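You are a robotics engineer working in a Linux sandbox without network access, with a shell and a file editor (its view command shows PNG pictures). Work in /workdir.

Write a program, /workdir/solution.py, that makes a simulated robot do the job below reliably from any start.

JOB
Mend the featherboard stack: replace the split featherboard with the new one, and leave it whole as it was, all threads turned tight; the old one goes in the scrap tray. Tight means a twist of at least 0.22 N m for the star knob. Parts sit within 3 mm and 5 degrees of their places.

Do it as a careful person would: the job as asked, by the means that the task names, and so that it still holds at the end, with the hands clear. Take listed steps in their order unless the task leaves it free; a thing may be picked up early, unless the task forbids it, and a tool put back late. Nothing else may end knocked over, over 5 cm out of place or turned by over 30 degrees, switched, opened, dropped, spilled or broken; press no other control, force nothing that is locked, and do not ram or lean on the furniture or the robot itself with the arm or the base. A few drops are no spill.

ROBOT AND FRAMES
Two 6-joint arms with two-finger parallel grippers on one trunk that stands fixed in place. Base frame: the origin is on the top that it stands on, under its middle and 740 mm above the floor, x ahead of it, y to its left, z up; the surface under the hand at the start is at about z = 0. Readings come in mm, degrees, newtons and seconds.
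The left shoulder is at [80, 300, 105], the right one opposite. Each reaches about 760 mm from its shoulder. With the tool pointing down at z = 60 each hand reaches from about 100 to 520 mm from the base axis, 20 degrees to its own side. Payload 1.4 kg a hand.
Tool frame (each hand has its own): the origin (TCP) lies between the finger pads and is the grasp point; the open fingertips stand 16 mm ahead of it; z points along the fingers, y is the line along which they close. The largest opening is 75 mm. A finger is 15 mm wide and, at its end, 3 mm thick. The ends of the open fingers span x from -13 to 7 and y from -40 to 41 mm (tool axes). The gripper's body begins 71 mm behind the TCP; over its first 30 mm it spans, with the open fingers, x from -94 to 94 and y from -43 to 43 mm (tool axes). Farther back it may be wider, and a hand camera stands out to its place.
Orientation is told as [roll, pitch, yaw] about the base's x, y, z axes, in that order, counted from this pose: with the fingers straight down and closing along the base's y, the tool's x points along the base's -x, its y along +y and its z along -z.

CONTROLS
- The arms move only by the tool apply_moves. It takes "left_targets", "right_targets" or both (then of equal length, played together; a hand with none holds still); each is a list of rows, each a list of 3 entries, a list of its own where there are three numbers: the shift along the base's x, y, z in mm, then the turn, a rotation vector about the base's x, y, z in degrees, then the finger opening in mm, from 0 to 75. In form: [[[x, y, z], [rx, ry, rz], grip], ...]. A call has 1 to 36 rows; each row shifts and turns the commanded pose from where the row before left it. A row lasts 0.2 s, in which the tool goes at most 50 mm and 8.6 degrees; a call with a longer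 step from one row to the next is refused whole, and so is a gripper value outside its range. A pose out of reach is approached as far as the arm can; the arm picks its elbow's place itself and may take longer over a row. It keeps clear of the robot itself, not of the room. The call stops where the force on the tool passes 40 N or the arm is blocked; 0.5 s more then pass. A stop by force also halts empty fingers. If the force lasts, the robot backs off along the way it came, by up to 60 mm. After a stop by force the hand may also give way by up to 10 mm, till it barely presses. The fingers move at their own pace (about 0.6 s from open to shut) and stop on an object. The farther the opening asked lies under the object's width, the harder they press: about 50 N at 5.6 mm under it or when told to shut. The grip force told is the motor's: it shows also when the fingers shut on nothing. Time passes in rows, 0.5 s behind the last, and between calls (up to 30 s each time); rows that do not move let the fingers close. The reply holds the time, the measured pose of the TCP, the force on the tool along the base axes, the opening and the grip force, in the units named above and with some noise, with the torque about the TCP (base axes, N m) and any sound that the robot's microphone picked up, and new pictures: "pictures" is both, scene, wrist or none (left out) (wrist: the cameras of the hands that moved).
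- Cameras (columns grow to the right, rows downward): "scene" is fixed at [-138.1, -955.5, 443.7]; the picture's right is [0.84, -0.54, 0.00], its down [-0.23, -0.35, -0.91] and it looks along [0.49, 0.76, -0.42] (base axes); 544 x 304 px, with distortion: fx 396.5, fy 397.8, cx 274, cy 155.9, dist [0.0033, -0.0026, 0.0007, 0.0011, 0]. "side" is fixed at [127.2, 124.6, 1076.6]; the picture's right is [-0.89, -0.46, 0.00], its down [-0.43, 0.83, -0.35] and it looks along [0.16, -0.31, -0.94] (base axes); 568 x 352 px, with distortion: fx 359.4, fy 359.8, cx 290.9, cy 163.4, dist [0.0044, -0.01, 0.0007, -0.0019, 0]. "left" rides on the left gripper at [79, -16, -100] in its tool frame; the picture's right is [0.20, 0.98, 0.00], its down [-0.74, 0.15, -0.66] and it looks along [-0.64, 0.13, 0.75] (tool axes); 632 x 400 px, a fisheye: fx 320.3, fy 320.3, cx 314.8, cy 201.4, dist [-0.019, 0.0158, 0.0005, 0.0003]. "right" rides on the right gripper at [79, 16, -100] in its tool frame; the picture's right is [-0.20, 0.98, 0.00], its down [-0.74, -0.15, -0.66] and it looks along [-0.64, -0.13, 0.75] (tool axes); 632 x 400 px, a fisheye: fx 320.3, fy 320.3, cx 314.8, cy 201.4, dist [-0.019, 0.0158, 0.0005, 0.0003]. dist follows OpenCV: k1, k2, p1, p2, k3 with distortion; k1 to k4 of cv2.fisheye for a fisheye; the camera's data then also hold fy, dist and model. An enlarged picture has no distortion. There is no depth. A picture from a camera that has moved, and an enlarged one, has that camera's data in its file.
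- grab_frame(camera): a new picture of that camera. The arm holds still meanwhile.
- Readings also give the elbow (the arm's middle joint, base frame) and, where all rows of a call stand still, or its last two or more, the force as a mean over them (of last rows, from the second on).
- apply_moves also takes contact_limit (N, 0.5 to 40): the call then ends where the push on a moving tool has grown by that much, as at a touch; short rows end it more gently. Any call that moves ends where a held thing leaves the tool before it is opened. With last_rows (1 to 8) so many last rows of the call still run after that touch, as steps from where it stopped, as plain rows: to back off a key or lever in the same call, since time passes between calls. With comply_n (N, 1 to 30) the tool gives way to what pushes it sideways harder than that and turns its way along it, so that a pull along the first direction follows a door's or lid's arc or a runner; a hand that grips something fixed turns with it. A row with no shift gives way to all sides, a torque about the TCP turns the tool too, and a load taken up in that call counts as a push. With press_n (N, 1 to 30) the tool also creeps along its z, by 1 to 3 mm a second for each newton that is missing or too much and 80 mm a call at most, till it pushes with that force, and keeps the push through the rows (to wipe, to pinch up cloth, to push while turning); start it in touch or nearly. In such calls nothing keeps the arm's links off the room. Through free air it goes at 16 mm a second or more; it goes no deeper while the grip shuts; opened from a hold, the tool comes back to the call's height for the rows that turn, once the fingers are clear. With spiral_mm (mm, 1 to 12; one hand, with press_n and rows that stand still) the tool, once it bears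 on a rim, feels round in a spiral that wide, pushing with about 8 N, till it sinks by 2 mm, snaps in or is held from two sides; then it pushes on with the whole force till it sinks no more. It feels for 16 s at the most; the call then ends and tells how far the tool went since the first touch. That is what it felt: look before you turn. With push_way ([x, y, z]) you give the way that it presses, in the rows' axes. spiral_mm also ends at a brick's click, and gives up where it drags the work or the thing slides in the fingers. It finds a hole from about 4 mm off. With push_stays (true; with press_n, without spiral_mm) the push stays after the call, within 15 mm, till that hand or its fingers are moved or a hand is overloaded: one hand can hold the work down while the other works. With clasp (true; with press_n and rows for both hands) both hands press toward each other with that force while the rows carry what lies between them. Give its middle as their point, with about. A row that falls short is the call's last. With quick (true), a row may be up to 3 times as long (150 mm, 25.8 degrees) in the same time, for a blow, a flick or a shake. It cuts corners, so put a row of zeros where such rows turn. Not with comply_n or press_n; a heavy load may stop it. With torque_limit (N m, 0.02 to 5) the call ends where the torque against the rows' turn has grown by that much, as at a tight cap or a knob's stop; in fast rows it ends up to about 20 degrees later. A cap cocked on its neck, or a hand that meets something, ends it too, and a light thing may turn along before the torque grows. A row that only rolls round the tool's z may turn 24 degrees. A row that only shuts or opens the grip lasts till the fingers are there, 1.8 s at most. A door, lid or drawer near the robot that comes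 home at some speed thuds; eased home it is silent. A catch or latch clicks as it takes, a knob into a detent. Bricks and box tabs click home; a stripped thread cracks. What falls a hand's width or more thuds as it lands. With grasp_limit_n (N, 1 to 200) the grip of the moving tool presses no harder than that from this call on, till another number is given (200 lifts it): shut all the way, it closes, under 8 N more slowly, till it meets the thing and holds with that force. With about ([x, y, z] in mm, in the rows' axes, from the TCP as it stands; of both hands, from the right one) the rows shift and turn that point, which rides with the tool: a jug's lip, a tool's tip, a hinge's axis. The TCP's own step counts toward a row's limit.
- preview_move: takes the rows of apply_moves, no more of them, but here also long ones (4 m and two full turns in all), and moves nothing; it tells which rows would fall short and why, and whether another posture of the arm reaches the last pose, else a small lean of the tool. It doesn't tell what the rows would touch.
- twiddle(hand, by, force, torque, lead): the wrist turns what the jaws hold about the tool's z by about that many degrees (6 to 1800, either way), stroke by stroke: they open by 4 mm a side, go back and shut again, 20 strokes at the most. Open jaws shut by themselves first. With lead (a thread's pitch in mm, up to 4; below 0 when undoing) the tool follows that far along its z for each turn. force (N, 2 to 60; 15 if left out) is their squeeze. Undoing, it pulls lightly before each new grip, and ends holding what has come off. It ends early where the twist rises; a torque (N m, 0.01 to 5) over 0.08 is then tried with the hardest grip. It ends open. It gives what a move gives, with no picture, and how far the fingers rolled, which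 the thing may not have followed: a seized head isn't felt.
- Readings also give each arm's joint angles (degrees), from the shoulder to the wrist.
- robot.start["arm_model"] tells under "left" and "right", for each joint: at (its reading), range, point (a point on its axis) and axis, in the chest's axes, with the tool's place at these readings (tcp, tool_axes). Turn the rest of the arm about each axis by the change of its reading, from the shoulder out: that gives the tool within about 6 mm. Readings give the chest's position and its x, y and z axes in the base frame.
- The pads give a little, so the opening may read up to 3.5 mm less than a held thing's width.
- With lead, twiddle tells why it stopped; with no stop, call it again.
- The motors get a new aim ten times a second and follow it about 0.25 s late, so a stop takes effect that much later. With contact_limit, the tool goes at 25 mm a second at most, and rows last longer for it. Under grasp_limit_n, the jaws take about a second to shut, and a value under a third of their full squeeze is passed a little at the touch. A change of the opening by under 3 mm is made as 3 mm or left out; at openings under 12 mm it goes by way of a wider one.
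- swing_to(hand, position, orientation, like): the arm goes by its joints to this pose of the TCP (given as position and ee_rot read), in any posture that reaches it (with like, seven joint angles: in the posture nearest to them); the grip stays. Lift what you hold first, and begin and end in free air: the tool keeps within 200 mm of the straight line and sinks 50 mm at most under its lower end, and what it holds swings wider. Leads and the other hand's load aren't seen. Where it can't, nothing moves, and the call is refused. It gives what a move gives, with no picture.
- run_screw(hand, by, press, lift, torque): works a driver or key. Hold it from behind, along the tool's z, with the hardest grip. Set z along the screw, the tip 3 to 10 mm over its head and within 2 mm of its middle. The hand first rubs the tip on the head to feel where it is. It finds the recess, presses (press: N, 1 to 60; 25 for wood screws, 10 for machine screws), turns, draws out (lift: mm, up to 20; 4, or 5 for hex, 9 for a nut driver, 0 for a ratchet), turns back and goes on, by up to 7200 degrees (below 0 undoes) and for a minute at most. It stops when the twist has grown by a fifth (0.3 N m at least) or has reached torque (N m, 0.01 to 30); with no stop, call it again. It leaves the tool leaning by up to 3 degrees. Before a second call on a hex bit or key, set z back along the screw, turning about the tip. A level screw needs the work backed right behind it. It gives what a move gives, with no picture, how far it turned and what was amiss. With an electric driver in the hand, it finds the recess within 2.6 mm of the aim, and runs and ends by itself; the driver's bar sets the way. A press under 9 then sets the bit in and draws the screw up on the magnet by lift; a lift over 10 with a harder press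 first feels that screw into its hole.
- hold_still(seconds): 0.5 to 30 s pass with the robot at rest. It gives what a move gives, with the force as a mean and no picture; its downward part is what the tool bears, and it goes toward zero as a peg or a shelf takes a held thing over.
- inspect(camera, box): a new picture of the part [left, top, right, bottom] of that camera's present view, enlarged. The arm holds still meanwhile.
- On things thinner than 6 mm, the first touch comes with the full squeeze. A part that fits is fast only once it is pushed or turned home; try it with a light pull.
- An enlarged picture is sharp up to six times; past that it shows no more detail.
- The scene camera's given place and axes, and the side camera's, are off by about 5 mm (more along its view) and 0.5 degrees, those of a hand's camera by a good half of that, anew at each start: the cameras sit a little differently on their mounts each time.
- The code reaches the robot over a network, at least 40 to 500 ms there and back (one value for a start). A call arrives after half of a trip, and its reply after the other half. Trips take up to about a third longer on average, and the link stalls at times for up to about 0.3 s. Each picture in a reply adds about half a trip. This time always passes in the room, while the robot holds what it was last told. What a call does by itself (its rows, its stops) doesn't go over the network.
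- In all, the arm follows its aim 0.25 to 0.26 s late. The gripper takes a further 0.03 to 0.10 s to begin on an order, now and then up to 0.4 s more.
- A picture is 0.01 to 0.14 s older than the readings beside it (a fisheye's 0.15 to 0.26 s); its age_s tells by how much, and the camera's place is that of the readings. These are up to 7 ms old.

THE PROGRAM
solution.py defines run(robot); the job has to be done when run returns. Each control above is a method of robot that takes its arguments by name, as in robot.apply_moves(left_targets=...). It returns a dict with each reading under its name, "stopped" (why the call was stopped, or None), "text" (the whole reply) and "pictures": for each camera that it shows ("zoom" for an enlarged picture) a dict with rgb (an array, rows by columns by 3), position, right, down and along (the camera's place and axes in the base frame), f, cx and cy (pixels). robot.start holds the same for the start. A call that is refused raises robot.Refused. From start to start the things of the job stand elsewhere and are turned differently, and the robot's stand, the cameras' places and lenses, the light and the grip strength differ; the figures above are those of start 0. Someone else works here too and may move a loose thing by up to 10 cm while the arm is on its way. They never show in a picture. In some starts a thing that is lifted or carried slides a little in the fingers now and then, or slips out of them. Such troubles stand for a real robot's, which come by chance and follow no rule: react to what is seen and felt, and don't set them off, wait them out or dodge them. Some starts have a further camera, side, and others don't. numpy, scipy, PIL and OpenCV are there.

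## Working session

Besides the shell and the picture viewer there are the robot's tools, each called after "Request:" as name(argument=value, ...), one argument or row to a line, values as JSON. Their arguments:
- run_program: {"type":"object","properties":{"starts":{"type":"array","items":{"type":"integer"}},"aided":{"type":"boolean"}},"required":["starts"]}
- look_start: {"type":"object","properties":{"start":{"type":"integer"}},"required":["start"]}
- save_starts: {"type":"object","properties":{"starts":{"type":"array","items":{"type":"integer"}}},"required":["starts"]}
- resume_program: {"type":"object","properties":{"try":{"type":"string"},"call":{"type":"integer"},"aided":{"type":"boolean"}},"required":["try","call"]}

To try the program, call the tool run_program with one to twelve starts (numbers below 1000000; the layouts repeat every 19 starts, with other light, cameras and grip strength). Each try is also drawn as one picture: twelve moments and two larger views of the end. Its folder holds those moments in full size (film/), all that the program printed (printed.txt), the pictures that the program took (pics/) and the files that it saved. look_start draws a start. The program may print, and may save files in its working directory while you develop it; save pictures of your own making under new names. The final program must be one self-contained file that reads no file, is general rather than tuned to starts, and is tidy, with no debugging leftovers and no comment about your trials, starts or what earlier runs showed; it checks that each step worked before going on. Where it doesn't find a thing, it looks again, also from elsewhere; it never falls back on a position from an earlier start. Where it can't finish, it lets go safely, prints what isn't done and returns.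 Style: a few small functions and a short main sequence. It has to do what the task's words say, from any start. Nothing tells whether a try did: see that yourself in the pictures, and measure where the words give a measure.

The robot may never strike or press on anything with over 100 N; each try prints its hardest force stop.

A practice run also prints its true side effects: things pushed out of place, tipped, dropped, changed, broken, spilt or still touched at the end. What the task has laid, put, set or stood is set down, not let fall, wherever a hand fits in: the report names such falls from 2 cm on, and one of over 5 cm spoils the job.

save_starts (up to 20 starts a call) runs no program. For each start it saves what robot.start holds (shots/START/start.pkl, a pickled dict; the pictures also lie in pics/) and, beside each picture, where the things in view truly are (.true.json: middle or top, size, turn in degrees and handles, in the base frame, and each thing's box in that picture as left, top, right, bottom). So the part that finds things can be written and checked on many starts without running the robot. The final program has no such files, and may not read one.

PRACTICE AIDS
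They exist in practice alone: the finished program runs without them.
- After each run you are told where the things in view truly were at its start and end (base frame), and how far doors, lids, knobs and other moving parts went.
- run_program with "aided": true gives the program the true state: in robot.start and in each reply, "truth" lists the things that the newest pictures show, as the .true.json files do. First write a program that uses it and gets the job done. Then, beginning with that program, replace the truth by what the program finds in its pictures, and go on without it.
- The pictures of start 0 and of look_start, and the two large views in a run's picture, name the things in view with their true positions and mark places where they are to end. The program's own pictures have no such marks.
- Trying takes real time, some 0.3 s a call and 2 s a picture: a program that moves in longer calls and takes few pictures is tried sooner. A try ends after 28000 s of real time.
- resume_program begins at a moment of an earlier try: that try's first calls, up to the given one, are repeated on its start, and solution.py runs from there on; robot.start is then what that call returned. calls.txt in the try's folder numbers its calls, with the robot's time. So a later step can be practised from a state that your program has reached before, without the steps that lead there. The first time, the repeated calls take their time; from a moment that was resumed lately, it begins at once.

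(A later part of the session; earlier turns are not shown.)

```bash
cd /workdir && cat mk.sh && wc -l src/*.py && cat src/a_core.py
```

```text
#!/bin/bash
cd /workdir/src; cat "$@" > ../solution.py; python3 -m py_compile ../solution.py
  551 src/a_core.py
  180 src/c_job.py
   26 src/x0.py
   45 src/x1.py
   28 src/x2.py
   24 src/x3.py
   43 src/x4.py
   16 src/x5.py
   19 src/x6.py
   66 src/z_dbg.py
  998 total
"""Mend the featherboard stack: swap the split featherboard for the new one.

All planning is in the station's frame: the origin is on the table midway between the two studs,
x points to the fence, y along it, z up.  The arms' readings are off by degrees, so each hand
camera matches the edges of a model of the station and its parts, and a Kalman filter turns
these matches into joint offsets.
"""
import cv2
import numpy as np
from scipy.linalg import block_diag
from scipy.ndimage import maximum_filter1d
from scipy.spatial import ConvexHull
from scipy.spatial.transform import Rotation


class Trouble(Exception):
    """A step that could not be finished."""


# ---------------------------------------------------------------- poses (mm, degrees)

DOWN = np.diag([-1.0, 1.0, -1.0])
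inv = np.linalg.inv
norm = np.linalg.norm


def unit(v):
    return v / (norm(v, axis=-1, keepdims=True) + 1e-12)


def turn(vector):
    return cv2.Rodrigues(np.radians(np.asarray(vector, float)))[0]


def pose(position=(0, 0, 0), yaw=0.0, axes=None):
    T = np.eye(4)
    T[:3, :3] = turn([0, 0, yaw]) if axes is None else axes
    T[:3, 3] = position
    return T


def hand_pose(position, yaw=0.0, pitch=0.0, roll=0.0):
    return pose(position, axes=turn([0, 0, yaw]) @ turn([0, pitch, 0]) @ turn([roll, 0, 0]) @ DOWN)


def hand_angles(T):
    """Yaw, pitch and roll of a hand."""
    return Rotation.from_matrix(T[:3, :3] @ DOWN).as_euler('xyz', degrees=True)[::-1]


def carry(T, points):
    return np.asarray(points, float) @ T[:3, :3].T + T[:3, 3]


def nudge(step, about=(0, 0, 0)):
    """The motion that shifts by step[:3] and turns by step[3:] about a point."""
    R = turn(step[3:])
    return pose(about - R @ about + step[:3], axes=R)


def gap(A, B):
    """Shift and turn that lead from pose B to pose A."""
    return np.r_[A[:3, 3] - B[:3, 3], Rotation.from_matrix(A[:3, :3] @ B[:3, :3].T).as_rotvec(degrees=True)]


def raised(T, by):
    return pose((0, 0, by)) @ T


def at_height(T, z):
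    return raised(T, z - T[2, 3])


def yaw_of(T):
    return np.degrees(np.arctan2(T[1, 0], T[0, 0]))


def tilt_of(T):
    return np.degrees(np.arccos(np.clip(T[2, 2], -1, 1)))


def wrap(angle, period=360):
    return (angle + period / 2) % period - period / 2


# ---------------------------------------------------------------- shapes

COLOURS = dict(table=(185, 180, 170), insert=(62, 62, 68), red=(160, 42, 40), black=(28, 28, 30),
               blue=(35, 65, 105), wood=(205, 160, 105), old=(75, 52, 32), metal=(140, 140, 142),
               yellow=(190, 140, 20), fence=(130, 92, 55), finger=(45, 45, 45), hole=(30, 20, 16))
DARK = ('black', 'finger', 'red', 'old', 'blue', 'insert')


class Solid:
    """A convex body: its face planes, and points with directions along its edges."""

    def __init__(self, corners, colour, step=3.0):
        self.corners = corners = np.asarray(corners, float)
        self.colour = colour
        hull = ConvexHull(corners)
        self.planes = np.unique(hull.equations.round(5) + 0.0, axis=0)
        points, ways = [], []
        for i, face in enumerate(hull.simplices):
            for k, j in enumerate(hull.neighbors[i]):
                a, b = corners[np.delete(face, k)]
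                if j > i and hull.equations[i, :3] @ hull.equations[j, :3] < 0.9999 and norm(b - a) > 0.5:
                    n = max(1, round(norm(b - a) / step))
                    points += [a + (b - a) * (t + 0.5) / n for t in range(n)]
                    ways += [unit(b - a)] * n
        self.points, self.ways = np.array(points), np.array(ways)


def prism(outline, z0, z1, colour, step=3.0):
    return Solid([(x, y, z) for x, y in outline for z in (z0, z1)], colour, step)


def block(x0, x1, y0, y1, z0, z1, colour, step=3.0):
    return prism([(x0, y0), (x1, y0), (x1, y1), (x0, y1)], z0, z1, colour, step)


def disc(x, y, radius, z0, z1, colour, sides=16):
    a = np.arange(sides) * 2 * np.pi / sides
    radius /= np.cos(np.pi / sides)
    return prism(np.c_[x + radius * np.cos(a), y + radius * np.sin(a)], z0, z1, colour)


STUDS = (-40, 40)
STUD_TOP = 75.0
HOLE = 4.75


def holes(top):
    return [disc(0, y, HOLE, top - 1, top + 0.05, 'hole') for y in STUDS]


def board_shape(colour):
    comb = [(12, -65), (38, -46.8), (38, 65.3), (12, 46)]
    return [block(-20, 12, -65, 65, 0, 14, colour), prism(comb, 0, 14, colour)] + holes(14)


def knob_shape():
    quarter = [(19.9, 2.3), (18.4, 4.4), (13, 7.5)]
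    lobes = [(sx * k * x, sy * k * y, z) for x, y in quarter for sx in (-1, 1) for sy in (-1, 1)
             for k, z in ((0.8, 13.1), (1, 14.6), (1, 25), (0.92, 27))]
    return [Solid(carry(pose(yaw=a), lobes), 'black') for a in (30, 90, 150)] + [disc(0, 0, 9.2, 0, 16, 'black', 12)]


def station_shape():
    fence = [block(95.6, 115, 26.3 * s, 330 * s, 0, 61, 'fence', 6) for s in (-1, 1)]
    studs = [disc(0, y, 3.85, 5, STUD_TOP - 0.5, 'metal', 12) for y in STUDS]
    return [block(28.9, 95.7, -110.1, 110.1, -1, 0.1, 'insert'), disc(71, 0, 21, -1, 0.2, 'red', 32),
            disc(71, 0, 10.9, -1, 0.3, 'black', 20), block(-20.2, 20, -87.5, 87.5, 0, 6, 'metal')] + fence + studs


def tray_shape():
    def ring(inset, z):
        x, y = 61.5 - inset, 100.5 - inset
        half = [(x, 11 - y), (x, y - 11), (x - 11, y), (11 - x, y)]
        return [(s * a, s * b, z) for s in (1, -1) for a, b in half]

    rings = np.array([ring(0, 31.5), ring(3, 31.5), ring(5, 0), ring(8, 0)])
    walls = [Solid(np.r_[rings[:, k], rings[:, k - 1]], 'yellow', 5) for k in range(8)]
    return walls + [Solid(ring(6, 0) + ring(6, 3), 'yellow', 500)]


def finger_shape(opening, margin=0.0):
    """Both fingers in the tool's frame, from their cross-sections: z, far x, inner y, outer y."""
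    cuts = [(16 + margin, -5, -0.35, 2.65), (-9.8, -27.2, 0.25, 7.1), (-52.9, -67.2, 3.4, 25.2)]
    if margin:
        cuts.append((-66, -67.2, 3.4, 25.2))
    rings = [[(x, y + opening / 2, z) for x in (far - margin, 6.7 + margin) for y in (inner - margin, outer + margin)]
             for z, far, inner, outer in cuts]
    return [Solid(np.array(a + b) * (1, side, 1), 'finger', 1.5) for side in (-1, 1) for a, b in zip(rings, rings[1:])]


def hand_shape(opening):
    return finger_shape(opening, 1.5) + [block(-80, 12, -95, 95, -100, -59, 'finger', 100)]


FIXED = np.zeros(6)
SEATED = np.array([1, 1, 0.3, 0.2, 0.2, 1])
LYING = np.array([4, 4, 0, 0, 0, 4])
HELD = np.array([1, 2, 1.5, 2, 0.7, 0.7])


class Thing:
    """A shape at a pose: in the station's frame, or in the tool's while an arm holds it.

    slack tells how far it may be from that pose, as shifts and turns in its own axes."""

    def __init__(self, name, solids, T=None, slack=FIXED, holder=None):
        self.name, self.solids, self.T, self.slack, self.holder = name, solids, T, slack, holder
        corners = np.vstack([s.corners for s in solids])
        self.low, self.high = corners.min(0), corners.max(0)
        self.middle = (self.low + self.high) / 2
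        self.match, self.edges = 0.0, 0

    def place(self):
        return self.holder.pose() @ self.T if self.holder else self.T

    def seen(self):
        return self.edges >= 15 and self.match > 0.45


# ---------------------------------------------------------------- matching shapes to pictures

class View:
    """A picture with its lens."""

    def __init__(self, picture):
        self.image = picture['rgb'].astype(np.float32)
        self.f, self.centre = picture['f'], np.array([picture['cx'], picture['cy']])
        self.fisheye = picture['dist'] if picture.get('model') == 'fisheye' else None

    def project(self, P):
        if self.fisheye is None:
            return P[:, :2] / np.maximum(P[:, 2:], 1e-3) * self.f + self.centre
        r = np.hypot(P[:, 0], P[:, 1]) + 1e-9
        angle = np.arctan2(r, P[:, 2])
        bent = angle * np.polyval([*self.fisheye[::-1], 1], angle ** 2)
        return P[:, :2] * (bent / r)[:, None] * self.f + self.centre

    def shows(self, P):
        size = np.array(self.image.shape[1::-1])
        pixel = self.project(P)
        return (P[:, 2] > 15) & (pixel > 4).all(1) & (pixel < size - 5).all(1) & (norm(pixel - size / 2, axis=1) < 0.56 * size[0])

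    def sample(self, pixels):
        pixels = pixels.astype(np.float32)
        return cv2.remap(self.image, pixels[..., 0], pixels[..., 1], cv2.INTER_LINEAR, borderMode=cv2.BORDER_REPLICATE)


def cast(scene, rays):
    """For rays from the camera: the distance to the first solid hit, its index (or -1) and the face's normal."""
    depth, hit, normal = np.full(len(rays), np.inf), np.full(len(rays), -1), np.zeros((len(rays), 3))
    for i, (solid, T) in enumerate(scene):
        normals = solid.planes[:, :3] @ T[:3, :3].T
        slope = rays @ normals.T + 1e-12
        reach = (normals @ T[:3, 3] - solid.planes[:, 3]) / slope
        entries = np.where(slope < 0, reach, -np.inf)
        entry = entries.max(1)
        first = (entry < np.where(slope > 0, reach, np.inf).min(1)) & (entry > 0) & (entry < depth)
        depth[first], hit[first], normal[first] = entry[first], i, normals[entries[first].argmax(1)]
    return depth, hit, normal


class Edges:
    """The edge points of things that a camera should see, with the contrast expected across each."""

    def __init__(self, view, camera, things, screens=()):
        bodies = [(thing, inv(camera) @ thing.place()) for thing in [*things, *screens]]
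        scene = [(solid, T) for thing, T in bodies for solid in thing.solids]
        owners = np.array([k for k, thing in enumerate(things) for _ in thing.solids])
        drawn = scene[:len(owners)]
        P = np.vstack([carry(T, solid.points) for solid, T in drawn])
        way = np.vstack([solid.ways @ T[:3, :3].T for solid, T in drawn])
        own = np.concatenate([np.full(len(solid.points), i) for i, (solid, _) in enumerate(drawn)])
        keep = view.shows(P) & (np.abs((unit(P) * way).sum(1)) < 0.95)
        P, way, own = P[keep], way[keep], own[keep]

        aside = unit(np.cross(P, way))
        rays = np.r_[unit(P) - aside * 1.6 / view.f, unit(P) + aside * 1.6 / view.f]
        depth, hit, normal = (a.reshape(2, len(P), *a.shape[1:]) for a in cast(scene, rays))
        beyond = depth - norm(P, axis=1)
        names = np.array([solid.colour for solid, _ in scene] + ['table'])[hit]
        crease = names[0] == names[1]
        keep = (((hit == own) & (np.abs(beyond) < 4)).any(0) & ~((hit != own) & (beyond < -2.5)).any(0)
                & ~(crease & ((normal[0] * normal[1]).sum(1) > 0.75)))
        shade = np.where(hit < 0, 1, 0.68 + 0.32 * np.clip(normal @ camera[2, :3], 0, 1))
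        colour = np.array([COLOURS[s.colour] for s, _ in scene] + [COLOURS['table']])[hit] * shade[..., None]
        shiny = (names == 'metal').any(0) & ~np.isin(names, DARK).any(0)

        self.view, self.P, self.owner, self.crease = view, P[keep], owners[own[keep]], crease[keep]
        self.contrast = ((colour[1] - colour[0]) / (colour.sum(0) + 30))[keep]
        self.unsigned = (crease | shiny)[keep]
        self.pixel = view.project(self.P)
        self.along = unit(view.project(self.P + 0.1 * way[keep]) - self.pixel)
        self.across = self.along[:, ::-1] * (-1, 1)
        self.across *= np.sign(self.shift(aside[keep]))[:, None]

    def shift(self, motion):
        """Pixels across the edge by which each point moves for a small motion of it."""
        return ((self.view.project(self.P + 0.05 * motion) - self.pixel) * self.across).sum(1) * 20

    def slopes(self, frame, about):
        """Pixels per mm of shift and per degree of turn, along the axes of a frame (camera's coordinates)."""
        axes = frame[:3, :3].T
        arm = self.P - about
        return np.array([self.shift(a) for a in axes] + [self.shift(np.radians(np.cross(a, arm))) for a in axes]).T

    def profiles(self, reach):
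        """How well the picture shows the expected edge at each offset, and the bare size of the step there."""
        pixels = self.pixel[:, None] + np.arange(-reach - 2, reach + 3)[:, None] * self.across[:, None]
        line = sum(self.view.sample(pixels + k * self.along[:, None]) for k in range(-2, 3)) / 5
        before, after = (line[:, :-4] + line[:, 1:-3]) / 2, (line[:, 3:-1] + line[:, 4:]) / 2
        contrast = (after - before) / (after + before + 30)
        agree = np.clip(((unit(contrast) * unit(self.contrast)[:, None]).sum(2) - 0.2) / 0.6, 0, 1)
        size = norm(contrast, axis=2) * np.where(self.unsigned[:, None], 1, agree)
        usual = np.where(self.unsigned, 0.08, 0.04 + 0.25 * norm(self.contrast, axis=1))[:, None]
        return size ** 2 / (size ** 2 + usual ** 2), norm(after - before, axis=2)

    def offsets(self, reach):
        """The offset of the likeliest edge in the picture from each point, and its quality."""
        quality, step = self.profiles(reach + 1)
        offset = np.arange(-reach, reach + 1)
        quality = quality[:, 1:-1] * (step[:, 1:-1] >= step[:, :-2]) * (step[:, 1:-1] > step[:, 2:])
        i, j = np.arange(len(step)), (quality * np.exp(-(offset / reach) ** 2)).argmax(1)
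        a, b, c = step[i, j], step[i, j + 1], step[i, j + 2]
        return offset[j] + np.clip(0.5 * (a - c) / (a - 2 * b + c - 1e-6), -0.5, 0.5), quality[i, j]


RANDOM = np.random.default_rng(0)


def swarm(quality, start, slopes):
    """The step, in standard deviations, that lays the most points on edges; start and slopes are in pixels."""
    reach = quality.shape[1] // 2
    quality = quality - quality.mean(1, keepdims=True)
    rows, best = np.arange(len(quality)), np.zeros((1, slopes.shape[1]))
    for blur, spread in ((7, 1.2), (5, 0.4), (3, 0.15), (1, 0.06)):
        wide = maximum_filter1d(quality, blur, axis=1)
        wide[:, [0, -1]] = 0
        steps = best[RANDOM.integers(len(best), size=1500)] + RANDOM.normal(size=(1500, best.shape[1])) * spread
        steps = np.r_[best, steps]
        columns = np.clip(np.rint(start + steps @ slopes.T).astype(int) + reach, 0, 2 * reach)
        best = steps[np.argsort((steps ** 2).sum(1) - wide[rows, columns].sum(1))[:25]]
    return best[0]


def fit(arm, view, things, screens):
    """Correct the arm's offsets and the poses of the things so that their edges lie on the picture's."""
    spread = block_diag(np.linalg.cholesky(arm.doubt), *[np.diag(t.slack) for t in things])
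    first = len(arm.error)
    columns = [slice(first + 6 * k, first + 6 * k + 6) for k in range(len(things))]
    total = np.zeros(len(spread))

    def linearise():
        camera = arm.camera()
        edges = Edges(view, camera, things, screens)
        slopes = np.zeros((len(edges.P), len(total)))
        standing = np.array([t.holder is None for t in things])[edges.owner]
        slopes[standing, :first] = -(edges.slopes(inv(camera), np.zeros(3)) @ arm.motions(camera[:3, 3]))[standing]
        for k, thing in enumerate(things):
            mine = edges.owner == k
            if thing.slack.any() and mine.any():
                frame = inv(camera) @ thing.place()
                slopes[mine, columns[k]] = edges.slopes(frame, carry(frame, thing.middle))[mine]
        return edges, slopes @ spread

    def advance(step):
        total[:] += step
        step = spread @ step
        arm.error += step[:first]
        for thing, part in zip(things, columns):
            thing.T = thing.T @ nudge(step[part], thing.middle)

    edges, slopes = linearise()
    if len(edges.P) < 10:
        for thing in things:
            thing.match, thing.edges = 0.0, 0
        return
    quality = edges.profiles(45)[0] * np.where(edges.crease, 0.3, 1)[:, None]
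    firm = np.array([t.holder is None and t.slack.max() <= 1 for t in things])[edges.owner]
    step = np.zeros(len(total))
    for mine, part in [(firm, slice(0, first))] + [(edges.owner == k, part) for k, part in enumerate(columns)]:
        if mine.sum() > 15 and slopes[mine, part].any():
            step[part] = swarm(quality[mine], slopes[mine] @ step, slopes[mine, part])
    advance(step)

    for reach in (7, 4, 3):
        edges, slopes = linearise()
        if len(edges.P) == 0:
            break
        offset, quality = edges.offsets(reach)
        step = np.zeros(len(total))
        for _ in range(6):
            miss = offset - slopes @ step
            weight = 0.4 * quality * np.where(edges.crease, 0.3, 1) / (1 + (4 * miss / reach) ** 2) ** 2
            information = slopes.T @ (slopes * weight[:, None]) + np.eye(len(total))
            step = np.linalg.solve(information, slopes.T @ (weight * offset) - total)
        advance(step)
        arm.doubt = (spread @ inv(information) @ spread.T)[:first, :first]
        good = (quality > 0.35) & (np.abs(miss) < 1.6)
        for k, thing in enumerate(things):
            mine = (edges.owner == k) & ~edges.crease
            thing.edges, thing.match = mine.sum(), good[mine].sum() / max(mine.sum(), 1)


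# ---------------------------------------------------------------- the arms

JOINTS = [0, 1, 3, 4, 5, 6]
CLOSE_UP = [160, 0, 470, 310]
OPEN = 75.0


class Arm:
    """One arm with its hand camera, moved in the station's frame with its learnt errors taken out."""

    def __init__(self, robot, side):
        self.robot, self.side, self.grip = robot, side, OPEN
        model = robot.start['arm_model'][side]
        self.chest = pose(robot.start['chest position'], axes=np.array(robot.start['chest axes']).T)
        self.axes, self.pivots = unit(np.array(model['axis'])[JOINTS]), np.array(model['point'])[JOINTS]
        self.zero, self.limits = np.array(model['at'])[JOINTS], np.array(model['range'])[JOINTS]
        self.tool = pose(model['tcp'], axes=Rotation.from_matrix(np.array(model['tool_axes']).T).as_matrix())
        self.base = np.eye(4)
        self.error = np.zeros(9)  # six joint offsets, then a shift of the whole arm
        self.doubt = np.diag([2, 0.7, 0.7, 3, 3, 3, 12, 12, 2]) ** 2.0
        self.take(robot.start)
        self.aim = self.last_look = self.joints  # aim: where the joints would come to rest in free air
        lens = robot.start['pictures'][side]
        axes = Rotation.from_matrix(np.array([lens['right'], lens['down'], lens['along']]).T).as_matrix()
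        self.mount = inv(self.pose()) @ pose(lens['position'], axes=axes)

    def take(self, reply):
        roll, pitch, yaw = reply[self.side + '_ee_rot']
        read = hand_pose(reply[self.side + '_position'], yaw, pitch, roll)
        joints = np.array(reply[self.side + '_joint angles'])[JOINTS]
        self.joints = self.solve(self.pose(joints) @ inv(self.as_read(joints)) @ read, joints)
        self.width, self.twist = reply[self.side + '_width'], reply[self.side + '_torque'][2]
        self.reply = reply

    def chain(self, joints, T):
        """The tool's pose for these joint angles with the chest at T, and the joints' axes and pivots."""
        axes, pivots = [], []
        for axis, pivot, angle in zip(self.axes, self.pivots, joints - self.zero):
            axes.append(T[:3, :3] @ axis)
            pivots.append(carry(T, pivot))
            T = T @ nudge(np.r_[0, 0, 0, axis * angle], pivot)
        return T @ self.tool, np.array(axes), np.array(pivots)

    def true_chain(self, joints):
        return self.chain(joints + self.error[:6], pose(self.error[6:]) @ self.base @ self.chest)

    def as_read(self, joints):
        return self.chain(joints, self.chest)[0]

    def pose(self, joints=None):
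        return self.true_chain(self.joints if joints is None else joints)[0]

    def camera(self):
        return self.pose() @ self.mount

    def foot(self):
        return self.true_chain(self.joints)[2][0, :2]

    def bearing(self, target):
        out = target[:2, 3] - self.foot()
        return np.degrees(np.arctan2(out[1], out[0]))

    def motions(self, point, joints=None):
        """How a point on the hand shifts and turns with each of the arm's errors."""
        _, axes, pivots = self.true_chain(self.joints if joints is None else joints)
        return np.c_[np.c_[np.radians(np.cross(axes, point - pivots)), axes].T, np.eye(6, 3)]

    def solve(self, target, joints):
        """The joint readings, near the given ones, at which the tool is truly at the target."""
        for _ in range(30):
            now = self.pose(joints)
            miss = gap(target, now)
            if np.abs(miss).max() < 0.02:
                break
            step = np.linalg.lstsq(self.motions(now[:3, 3], joints)[:, :6], miss, rcond=1e-4)[0]
            joints = joints + step * min(1, 25 / np.abs(step).max())
        return joints

    def room(self, target):
        """Degrees that the tightest joint has to spare at the target; below zero it is out of reach."""
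        bearing, sign = self.bearing(target), self.axes[0, 2]
        guess = np.array([sign * (bearing - yaw_of(self.base)), 15, 95, 70, 90, sign * wrap(bearing - hand_angles(target)[0])])
        joints = self.solve(target, guess)
        if np.abs(gap(target, self.pose(joints))).max() > 0.1:
            return -90.0
        return min((joints - self.limits[:, 0]).min(), (self.limits[:, 1] - joints).min())

    def spelt(self, T):
        """Position and angles of a hand pose, with the yaw on the side to which the wrist can turn."""
        yaw, pitch, roll = hand_angles(T)
        return np.r_[T[:3, 3], self.bearing(T) + wrap(yaw - self.bearing(T)), pitch, roll]

    def rows(self, targets, speed=25, spin=8):
        """Rows that lead the aim straight through the targets at so many mm and degrees a row."""
        a, rows, longest = self.spelt(self.pose(self.aim)), [], 8.5 if spin <= 8 else 25
        for b in map(self.spelt, targets):
            count = int(max(norm((b - a)[:3]) / speed, np.abs((b - a)[3:]).sum() / spin)) + 1
            for c in np.linspace(a, b, count + 1)[1:]:
                before, self.aim = self.aim, self.solve(hand_pose(c[:3], *c[3:]), self.aim)
                step = gap(self.as_read(self.aim), self.as_read(before))
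                parts = int(max(norm(step[:3]) / 49, norm(step[3:]) / longest)) + 1
                rows += [[list(step[:3] / parts), list(step[3:] / parts), self.grip]] * parts
            a = b
        return rows

    def rest(self, grip=None):
        """A row that stands still, till the fingers are at a new opening if one is given."""
        self.grip = self.grip if grip is None else float(min(grip, OPEN))
        return [[[0, 0, 0], [0, 0, 0], self.grip]]

    def play(self, rows, **options):
        """Run rows; tell whether they ran to their end."""
        for k in range(0, len(rows), 36):
            self.take(self.robot.apply_moves(**{self.side + '_targets': rows[k:k + 36]}, **options))
            if self.reply['stopped']:
                self.aim = self.joints
                return False
        return True

    def learn_aim(self):
        """In free air, draw the aim toward the readings: only half way where friction may explain the gap."""
        lag = gap(self.pose(), self.pose(self.aim))
        self.aim = self.aim + (self.joints - self.aim) * (1 if max(norm(lag[:3]) / 3.5, norm(lag[3:]) / 2) > 1 else 0.5)

    def go(self, *targets, speed=25):
        """Move through free air."""
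        if not self.play(self.rows(targets, speed) + self.rest()):
            raise Trouble(f'the {self.side} arm was stopped: {self.reply["stopped"]}')
        self.learn_aim()

    def push(self, *targets, speed=6):
        """Move where something may be in the way; the soft arm then stays behind its aim."""
        return self.play(self.rows(targets, speed) + self.rest())

    def settle(self, target, within=0.7, tries=6):
        """Go to the target and work off what friction and sag leave over."""
        for _ in range(tries):
            miss = gap(target, self.pose())
            if norm(miss[:3]) < within and norm(miss[3:]) < within:
                break
            self.go(target, speed=12)

    def picture(self, box=CLOSE_UP):
        """An enlarged part of the hand camera's view, or without a box all of it."""
        drift = np.minimum(0.06 + 0.02 * np.abs(self.joints - self.last_look), 0.3)
        self.doubt = self.doubt + np.diag(np.r_[drift, 0.2, 0.2, 0.2] ** 2)
        self.last_look = self.joints
        if box is None:
            return View(self.robot.grab_frame(camera=self.side)['pictures'][self.side])
        return View(self.robot.inspect(camera=self.side, box=box)['pictures']['zoom'])

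    def hand(self):
        return Thing('hand', hand_shape(self.width), np.eye(4), holder=self)

    def find_mount(self):
        """Learn where the camera sits on the hand from the outline of the fingers."""
        view = self.picture([180, 90, 450, 360])
        rail = Thing('rail', [block(-80, 30, -95, 95, -100, -50, 'finger', 100)], np.eye(4), holder=self)
        for slack in (3, 3, 1):
            fingers = Thing('fingers', finger_shape(self.width), np.eye(4), np.repeat([slack, 0.1], 3), self)
            fit(self, view, [fingers], [rail])
            self.mount = inv(fingers.T) @ self.mount
        return fingers.match > 0.6
```

```bash
cd /workdir && cat src/c_job.py && cat src/x0.py && cat src/x4.py && cat src/x6.py && cat src/z_dbg.py
```

```text
# ---------------------------------------------------------------- the things of the job

TIP = 16.0
PITCH = 1.25


class Part(Thing):
    """A thing that is handled: its seat on the stack, and how the jaws take it across its x axis."""

    def __init__(self, name, solids, seat, width, tips, centre=0.0, period=360):
        super().__init__(name, solids, seat, SEATED)
        self.seat, self.width, self.period = seat, width, period
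        self.grasps = [hand_pose((centre, 0, tips + TIP), yaw) for yaw in range(-90, 270, min(period, 180))]

    def lay(self, T, slack):
        self.T, self.slack, self.holder = T, slack, None


class Bench:
    """Both arms and all that is known to stand on the table."""

    def __init__(self, robot):
        self.right, self.left = Arm(robot, 'right'), Arm(robot, 'left')
        self.station = Thing('station', station_shape(), np.eye(4))
        self.tray = Thing('scrap tray', tray_shape(), None, LYING)
        self.split = Part('split featherboard', board_shape('old'), pose((0, 0, 6)), 58, 3.5, 9)
        self.new = Part('new featherboard', board_shape('wood'), pose((0, 0, 6)), 58, 3.5, 9)
        self.spacer = Part('spacer', [block(-18, 18, -58, 58, 0, 18, 'blue')] + holes(18), pose((0, 0, 20)), 36, 5, period=180)
        self.red = Part('red featherboard', board_shape('red'), pose((0, 0, 38)), 58, 2, 9)
        self.bar = Part('clamp bar', [block(-12, 12, -56, 56, 0, 8, 'metal')] + holes(8), pose((0, 0, 52)), 24, 1.5, period=180)
        self.knobs = [Part(f'star knob {k + 1}', knob_shape(), pose((0, y, 60)), 38, 9, period=60) for k, y in enumerate(STUDS)]
        self.new.lay(None, LYING)
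        self.things = [self.station, self.tray, self.split, self.new, self.spacer, self.red, self.bar, *self.knobs]

    def standing(self):
        return [thing for thing in self.things if thing.T is not None and thing.holder is None]

    def held(self, arm):
        return [thing for thing in self.things if thing.holder is arm]

    def look(self, arm, box=CLOSE_UP):
        """Take a picture and correct the arm and the things that it shows."""
        view = arm.picture(box)
        things = self.standing() + self.held(arm)
        before = [thing.T for thing in things]
        fit(arm, view, things, [arm.hand()])
        for thing, T in zip(things, before):
            if not thing.seen():
                thing.T = T
        return view


# ---------------------------------------------------------------- ways and places

def footprint(corners, T, margin=0.0):
    """The outline on the table of a box round the corners, widened by a margin along its own axes."""
    low, high = corners.min(0) - margin, corners.max(0) + margin
    box = [(x, y, z) for x in (low[0], high[0]) for y in (low[1], high[1]) for z in (low[2], high[2])]
    return cv2.convexHull(carry(T, box)[:, :2].astype(np.float32))


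def overlap(a, b):
    return cv2.intersectConvexConvex(a, b)[0] > 0


def obstacles(bench):
    """Outline and height of all that stands on the table."""
    return [(footprint(solid.corners, thing.T), carry(thing.T, solid.corners)[:, 2].max())
            for thing in bench.standing() for solid in thing.solids]


def travel(bench, arm, target):
    """Bring the hand to the target, on a way as low as the things in between allow."""
    load = np.vstack([carry(t.T, s.corners) for t in bench.held(arm) for s in t.solids] + [[(-30, -45, TIP), (10, 45, 0)]])
    a, b = arm.spelt(arm.pose(arm.aim)), arm.spelt(target)
    count = int(max(norm((b - a)[:2]) / 24, abs(b[3] - a[3]) / 7.5)) + 1
    way = [hand_pose(c[:3], *c[3:]) for c in np.linspace(a, b, count + 1)]
    hills = obstacles(bench)
    heights = [max([top for outline, top in hills if overlap(outline, footprint(load, T, 20))] + [32]) for T in way]
    heights = maximum_filter1d(heights, 3) + load[:, 2].max() + 12
    arm.go(*[at_height(T, z) for T, z in zip(way, np.maximum(heights, min(a[2], b[2])))], target)


def free_place(bench, arms, part):
    """The nearest spot to the stack at which the part can lie with room for the fingers."""
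    taken = [outline for outline, _ in obstacles(bench)]
    corners = np.vstack([solid.corners for solid in part.solids])
    spots = [(x, y) for x in range(-200, 41, 10) for y in range(-260, 341, 10)]
    for x, y in sorted(spots, key=lambda spot: np.hypot(*spot)):
        T = pose((x, y, 0))
        outline = footprint(corners, T, np.array([30, 22, 0]))
        if any(overlap(outline, other) for other in taken) or carry(inv(arms[0].base), T[:3, 3])[0] < 185:
            continue
        hands = [T @ inv(part.T)]
        if all(max(min(arm.room(raised(H, z)) for z in (0, 70)) for H in hands) > 4 for arm in arms):
            return T
    raise Trouble(f'no room on the table for the {part.name}')


# ---------------------------------------------------------------- handling

def shut_on(arm, part):
    arm.play(arm.rest(0))
    return -4.5 < arm.width - part.width < 2.5


def hold(arm, part):
    part.T, part.slack, part.holder = inv(arm.pose()) @ part.T, HELD, arm


def let_go(arm, part, slack):
    """Ease off, open the jaws and rise clear of the part."""
    here = arm.pose()
    part.lay(part.place(), slack)
    arm.play(arm.rows([here], 6) + arm.rest() + arm.rest(part.width + 16))
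    arm.go(raised(here, 35), speed=12)


def pick(bench, arm, part, goal=None):
    """Take the part from where it is, with the grasp that also suits the pose it is to get."""
    grasp = max(part.grasps, key=lambda G: min(arm.room(T @ G) for T in (part.T, goal) if T is not None))
    arm.rest(part.width + 20)
    travel(bench, arm, raised(part.T @ grasp, 40))
    bench.look(arm)
    arm.go(raised(part.T @ grasp, 20))
    arm.go(part.T @ grasp, speed=10)
    arm.settle(part.T @ grasp, 1.0)
    bench.look(arm)
    arm.settle(part.T @ grasp, 1.0)
    if not shut_on(arm, part):
        raise Trouble(f'missed the {part.name}')
    hold(arm, part)
    top = STUD_TOP + 10 if part.seat is not None and norm(part.place()[:2, 3]) < 10 else 35
    arm.push(raised(arm.pose(), top - part.place()[2, 3]), speed=8)
    bench.look(arm)


def set_down(bench, arm, part, T):
    travel(bench, arm, raised(T, 25) @ inv(part.T))
    bench.look(arm)
    arm.go(raised(T, 5) @ inv(part.T), speed=10)
    arm.push(raised(T, -5) @ inv(part.T), speed=4)
    let_go(arm, part, LYING)
    part.T = pose((*part.T[:2, 3], T[2, 3]), yaw_of(part.T))
    bench.look(arm)


def turn_rows(arm, knob, start, angle, rise):
    """Rows that turn the jaws about the knob's stud."""
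    x, y = knob.seat[:2, 3]
    z = knob.T[2, 3] + knob.grasps[0][2, 3]
    return arm.rows([hand_pose((x, y, z + rise), start + angle)], 25, 16) + arm.rest()


def unscrew(bench, arm, knob):
    """Undo a knob by half turns till a light pull lifts it."""
    start = yaw_of(knob.T) + 30 * round((arm.bearing(knob.T) - 90 - yaw_of(knob.T)) / 30)
    arm.rest(knob.width + 18)
    travel(bench, arm, hand_pose(knob.T[:3, 3] + (0, 0, 55), start))
    bench.look(arm)
    for _ in range(30):
        arm.play(turn_rows(arm, knob, start, 0, 0), quick=True)
        arm.learn_aim()
        show(arm, 'open')
        arm.play(turn_rows(arm, knob, start, 0, 0) + arm.rest(0))
        show(arm, 'shut')
        level = arm.pose()[2, 3]
        knob.T = raised(knob.T, PITCH / 2)
        arm.play(turn_rows(arm, knob, start, 180, 0) + turn_rows(arm, knob, start, 180, 12), quick=True)
        show(arm, 'pulled')
        if arm.pose()[2, 3] > level + 6:
            knob.T = raised(knob.T, arm.pose()[2, 3] - level - PITCH / 2)
            hold(arm, knob)
            arm.go(raised(arm.pose(), 20))
            bench.look(arm)
            return
        arm.play(turn_rows(arm, knob, start, 180, 0) + arm.rest(knob.width + 18))
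    raise Trouble(f'the {knob.name} did not come off')


def show(arm, tag=''):
    r = arm.reply; s = arm.side
    print(tag, np.r_[arm.pose()[:3, 3], hand_angles(arm.pose())].round(1), 'lag', gap(arm.pose(), arm.pose(arm.aim)).round(1), 'w', arm.width, 'F', r[s + '_contact_force'], 'T', r[s + '_torque'], 't', r['time'])
def aided_setup(bench, robot):
    arm = bench.right
    tr = {t['name']: t for t in robot.start['truth'] if 'centre' in t}
    y0 = tr['scrap tray']['centre'][1] + 290
    arm.base = pose((-350, -y0, 0))
    bench.tray.T = pose((-5, -290, 0))
    t = tr['new featherboard']
    bench.new.T = arm.base @ pose((*t['centre'][:2], 0), t['yaw'] + 90) @ pose((-9, 0, 0))
    arm.go(hand_pose((-170, -60, 120), 0)); print(arm.find_mount(), arm.mount[:3, 3])
    arm.go(hand_pose((-10, 0, 135), 0))
    v = arm.picture(None); best = None; d0 = arm.doubt
    W = [Thing(t.name, t.solids, t.T) for t in (bench.station, bench.split, bench.spacer, bench.red, bench.bar)]
    for k in range(3):
        arm.error = np.linalg.cholesky(d0) @ RANDOM.normal(size=9) * .7 * (k > 0); arm.doubt = d0
        for i in range(2): arm.doubt = d0; _fit(arm, v, W, [arm.hand()] + bench.knobs)
        s = sum(t.match * t.edges for t in W)
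        if best is None or s > best[0]: best = s, arm.error.copy(), arm.doubt.copy()
    arm.error = best[1]; arm.doubt = best[2] * 4
    bench.look(arm, None); bench.look(arm)
    for yaw in (-60, 60):
        arm.go(hand_pose((0, -20, 125), yaw)); bench.look(arm)


def show(arm, tag=''):
    r = arm.reply; s = arm.side
    print(tag, np.r_[arm.pose()[:3, 3], hand_angles(arm.pose())].round(1), 'lag', gap(arm.pose(), arm.pose(arm.aim)).round(1), 'w', arm.width, 'F', r[s + '_contact_force'], 'T', r[s + '_torque'], 't', r['time'])
def aided_setup(bench, robot):
    arm = bench.right
    tr = {t['name']: t for t in robot.start['truth'] if 'centre' in t}
    y0 = tr['scrap tray']['centre'][1] + 290
    arm.base = pose((-350, -y0, 0))
    bench.tray.T = pose((-5, -290, 0))
    t = tr['new featherboard']
    bench.new.T = arm.base @ pose((*t['centre'][:2], 0), t['yaw'] + 90) @ pose((-9, 0, 0))
    arm.go(hand_pose((-170, -60, 120), 0)); print(arm.find_mount(), arm.mount[:3, 3])
    arm.go(hand_pose((-10, 0, 135), 0))
    v = arm.picture(None); best = None; d0 = arm.doubt
    W = [Thing(t.name, t.solids, t.T) for t in (bench.station, bench.split, bench.spacer, bench.red, bench.bar)]
    for k in range(3):
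        arm.error = np.linalg.cholesky(d0) @ RANDOM.normal(size=9) * .7 * (k > 0); arm.doubt = d0
        for i in range(2): arm.doubt = d0; _fit(arm, v, W, [arm.hand()] + bench.knobs)
        s = sum(t.match * t.edges for t in W)
        if best is None or s > best[0]: best = s, arm.error.copy(), arm.doubt.copy()
    arm.error = best[1]; arm.doubt = best[2] * 4
    bench.look(arm, None); bench.look(arm)
    for yaw in (-60, 60):
        arm.go(hand_pose((0, -20, 125), yaw)); bench.look(arm)
def run(robot):
    bench = Bench(robot); arm = bench.right
    aided_setup(bench, robot)
    for knob in bench.knobs:
        unscrew(bench, arm, knob)
        knob.seat_ = knob.seat
        set_down(bench, arm, knob, free_place(bench, [arm], knob))
        checkpoint(bench, knob.name)
    for part in (bench.bar, bench.red, bench.spacer):
        pick(bench, arm, part)
        set_down(bench, arm, part, free_place(bench, [arm], part))
        checkpoint(bench, part.name)
    pick(bench, arm, bench.split, raised(bench.tray.T, 4))
    set_down(bench, arm, bench.split, bench.tray.T @ pose((-9, 0, 4)))
    for p, yaw in (((0, 0, 110), 90), ((0, 0, 110), 0), ((0, 0, 110), -90), ((20, 40, 100), 45), ((20, -40, 100), -45), ((50, -40, 100), 0), ((50, 40, 100), 0)):
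        travel(bench, arm, hand_pose(p, yaw)); bench.look(arm)
    checkpoint(bench, 'apart')
def where(arm, part):
    P = part.place(); return np.r_[P[:3, 3], gap(P, np.eye(4))[3:]].round(1)
def run(robot):
    bench = restore(robot, '008_start0', 216); arm = bench.right
    part = bench.new
    pick(bench, arm, part, part.seat)
    above = at_height(part.seat, STUD_TOP + 4)
    travel(bench, arm, raised(above, 6) @ inv(part.T)); bench.look(arm)
    arm.settle(above @ inv(part.T)); bench.look(arm)
    checkpoint(bench, 'over')
    for dx, dy in [(0, 0), (1, 0), (2, 0), (3, 0), (-1, 0), (-2, 0), (-3, 0), (0, 1), (0, 2), (0, 3), (0, -1), (0, -2), (0, -3), (0, 0)]:
        T = pose((dx, dy, 0)) @ above
        arm.go(T @ inv(part.T), speed=8); arm.settle(T @ inv(part.T), 0.5); a = where(arm, part)
        arm.push(raised(T, -5) @ inv(part.T), speed=3); b = where(arm, part)
        arm.push(raised(T, -12) @ inv(part.T), speed=3); c = where(arm, part)
        print((dx, dy), a, b, c, arm.reply['right_contact_force'])
        arm.push(raised(T, 3) @ inv(part.T), speed=5)
        if dy == 3 or dx == 3: bench.look(arm)
    bench.look(arm)


# ======== development hooks
import pickle, os, time as _time
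_N = [0]
_LOG = []
def _draw(arm, view, things, screens):
    e = Edges(view, arm.camera(), things, screens)
    im = np.ascontiguousarray(view.image[..., ::-1]).astype(np.uint8)
    if len(e.P):
        r, v = e.offsets(3)
        for i, u in enumerate(e.pixel):
            c = (0, 255, 0) if v[i] > .35 and abs(r[i]) < 1.6 else (255, 0, 255) if v[i] > .35 else (0, 255, 255)
            cv2.circle(im, tuple(np.int32(u * 16)), 11, c, -1, cv2.LINE_AA, 4)
    return im
_fit = fit
def fit(arm, view, things, screens):
    before = arm.pose(); Ts = [t.T.copy() for t in things]
    pre = dict(error=arm.error.copy(), doubt=arm.doubt.copy(), mount=arm.mount.copy(), base=arm.base.copy(), joints=arm.joints.copy(), width=arm.width, side=arm.side,
               things=[(t.name, t.T.copy(), t.slack.copy(), t.holder is not None) for t in things], screens=[(t.name, t.T.copy(), t.holder is not None) for t in screens])
    _fit(arm, view, things, screens)
    _N[0] += 1
    print('  fit', _N[0], 'at', np.r_[arm.pose()[:3, 3], hand_angles(arm.pose())].round(1), 'moved', gap(arm.pose(), before).round(1),
          ' '.join(f'[{t.name} {t.match:.2f}/{t.edges}' + (f' {gap(t.T, T).round(1)}' if t.slack.any() and np.abs(gap(t.T, T)).max() > .5 else '') + ']' for t, T in zip(things, Ts) if t.edges))
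    cv2.imwrite(f'fit{_N[0]:03d}.jpg', _draw(arm, view, things, screens), [cv2.IMWRITE_JPEG_QUALITY, 90])
    pre.update(n=_N[0], pic=getattr(view, 'call', None), post=[t.T.copy() for t in things], camera=arm.camera())
    _LOG.append(('fit', pre))
_vinit = View.__init__
def _vi(self, picture):
    _vinit(self, picture); self.call = picture.get('call')
View.__init__ = _vi
class _Spy:
    def __init__(self, robot):
        self._r = robot; self.start = robot.start; self.Refused = robot.Refused; self.n = 0
    def __getattr__(self, name):
        def call(**kw):
            r = getattr(self._r, name)(**kw); self.n += 1
            for p in r.get('pictures', {}).values(): p['call'] = self.n
            _LOG.append((name, kw, r))
            if r.get('stopped'): print(f'  call {self.n} {name} STOPPED:', r['stopped'])
            for line in r.get('text', '').split('\n'):
                if 'sound' in line or 'heard' in line: print(f'  call {self.n}', line)
            return r
        return call
_run = run
def run(robot):
    np.set_printoptions(suppress=True, linewidth=220)
    _LOG.append(('start', {}, robot.start)); pickle.dump(robot.start, open('start.pkl', 'wb'))
    try:
        _run(_Spy(robot))
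    finally:
        pickle.dump(_LOG, open('log.pkl', 'wb'))
def checkpoint(bench, tag):
    spy = bench.right.robot
    state = dict(arms={a.side: {k: v for k, v in a.__dict__.items() if k not in ('robot', 'reply')} for a in (bench.right, bench.left)},
                 things=[(t.T, t.slack, t.holder and t.holder.side) for t in bench.things])
    pickle.dump(state, open(f'state{spy.n}.pkl', 'wb')); print('CHECKPOINT', tag, spy.n)
def restore(robot, run, n):
    state = pickle.load(open(f'/workdir/runs/{run}/state{n}.pkl', 'rb'))
    first = pickle.load(open(f'/workdir/runs/{run}/start.pkl', 'rb'))
    now = robot.start; robot.start = first
    pickle.dump(first, open('start.pkl', 'wb'))
    bench = Bench(robot)
    for a in (bench.right, bench.left): a.__dict__.update(state['arms'][a.side])
    for t, (T, slack, side) in zip(bench.things, state['things']): t.T, t.slack, t.holder = T, slack, side and getattr(bench, side)
    return bench
```

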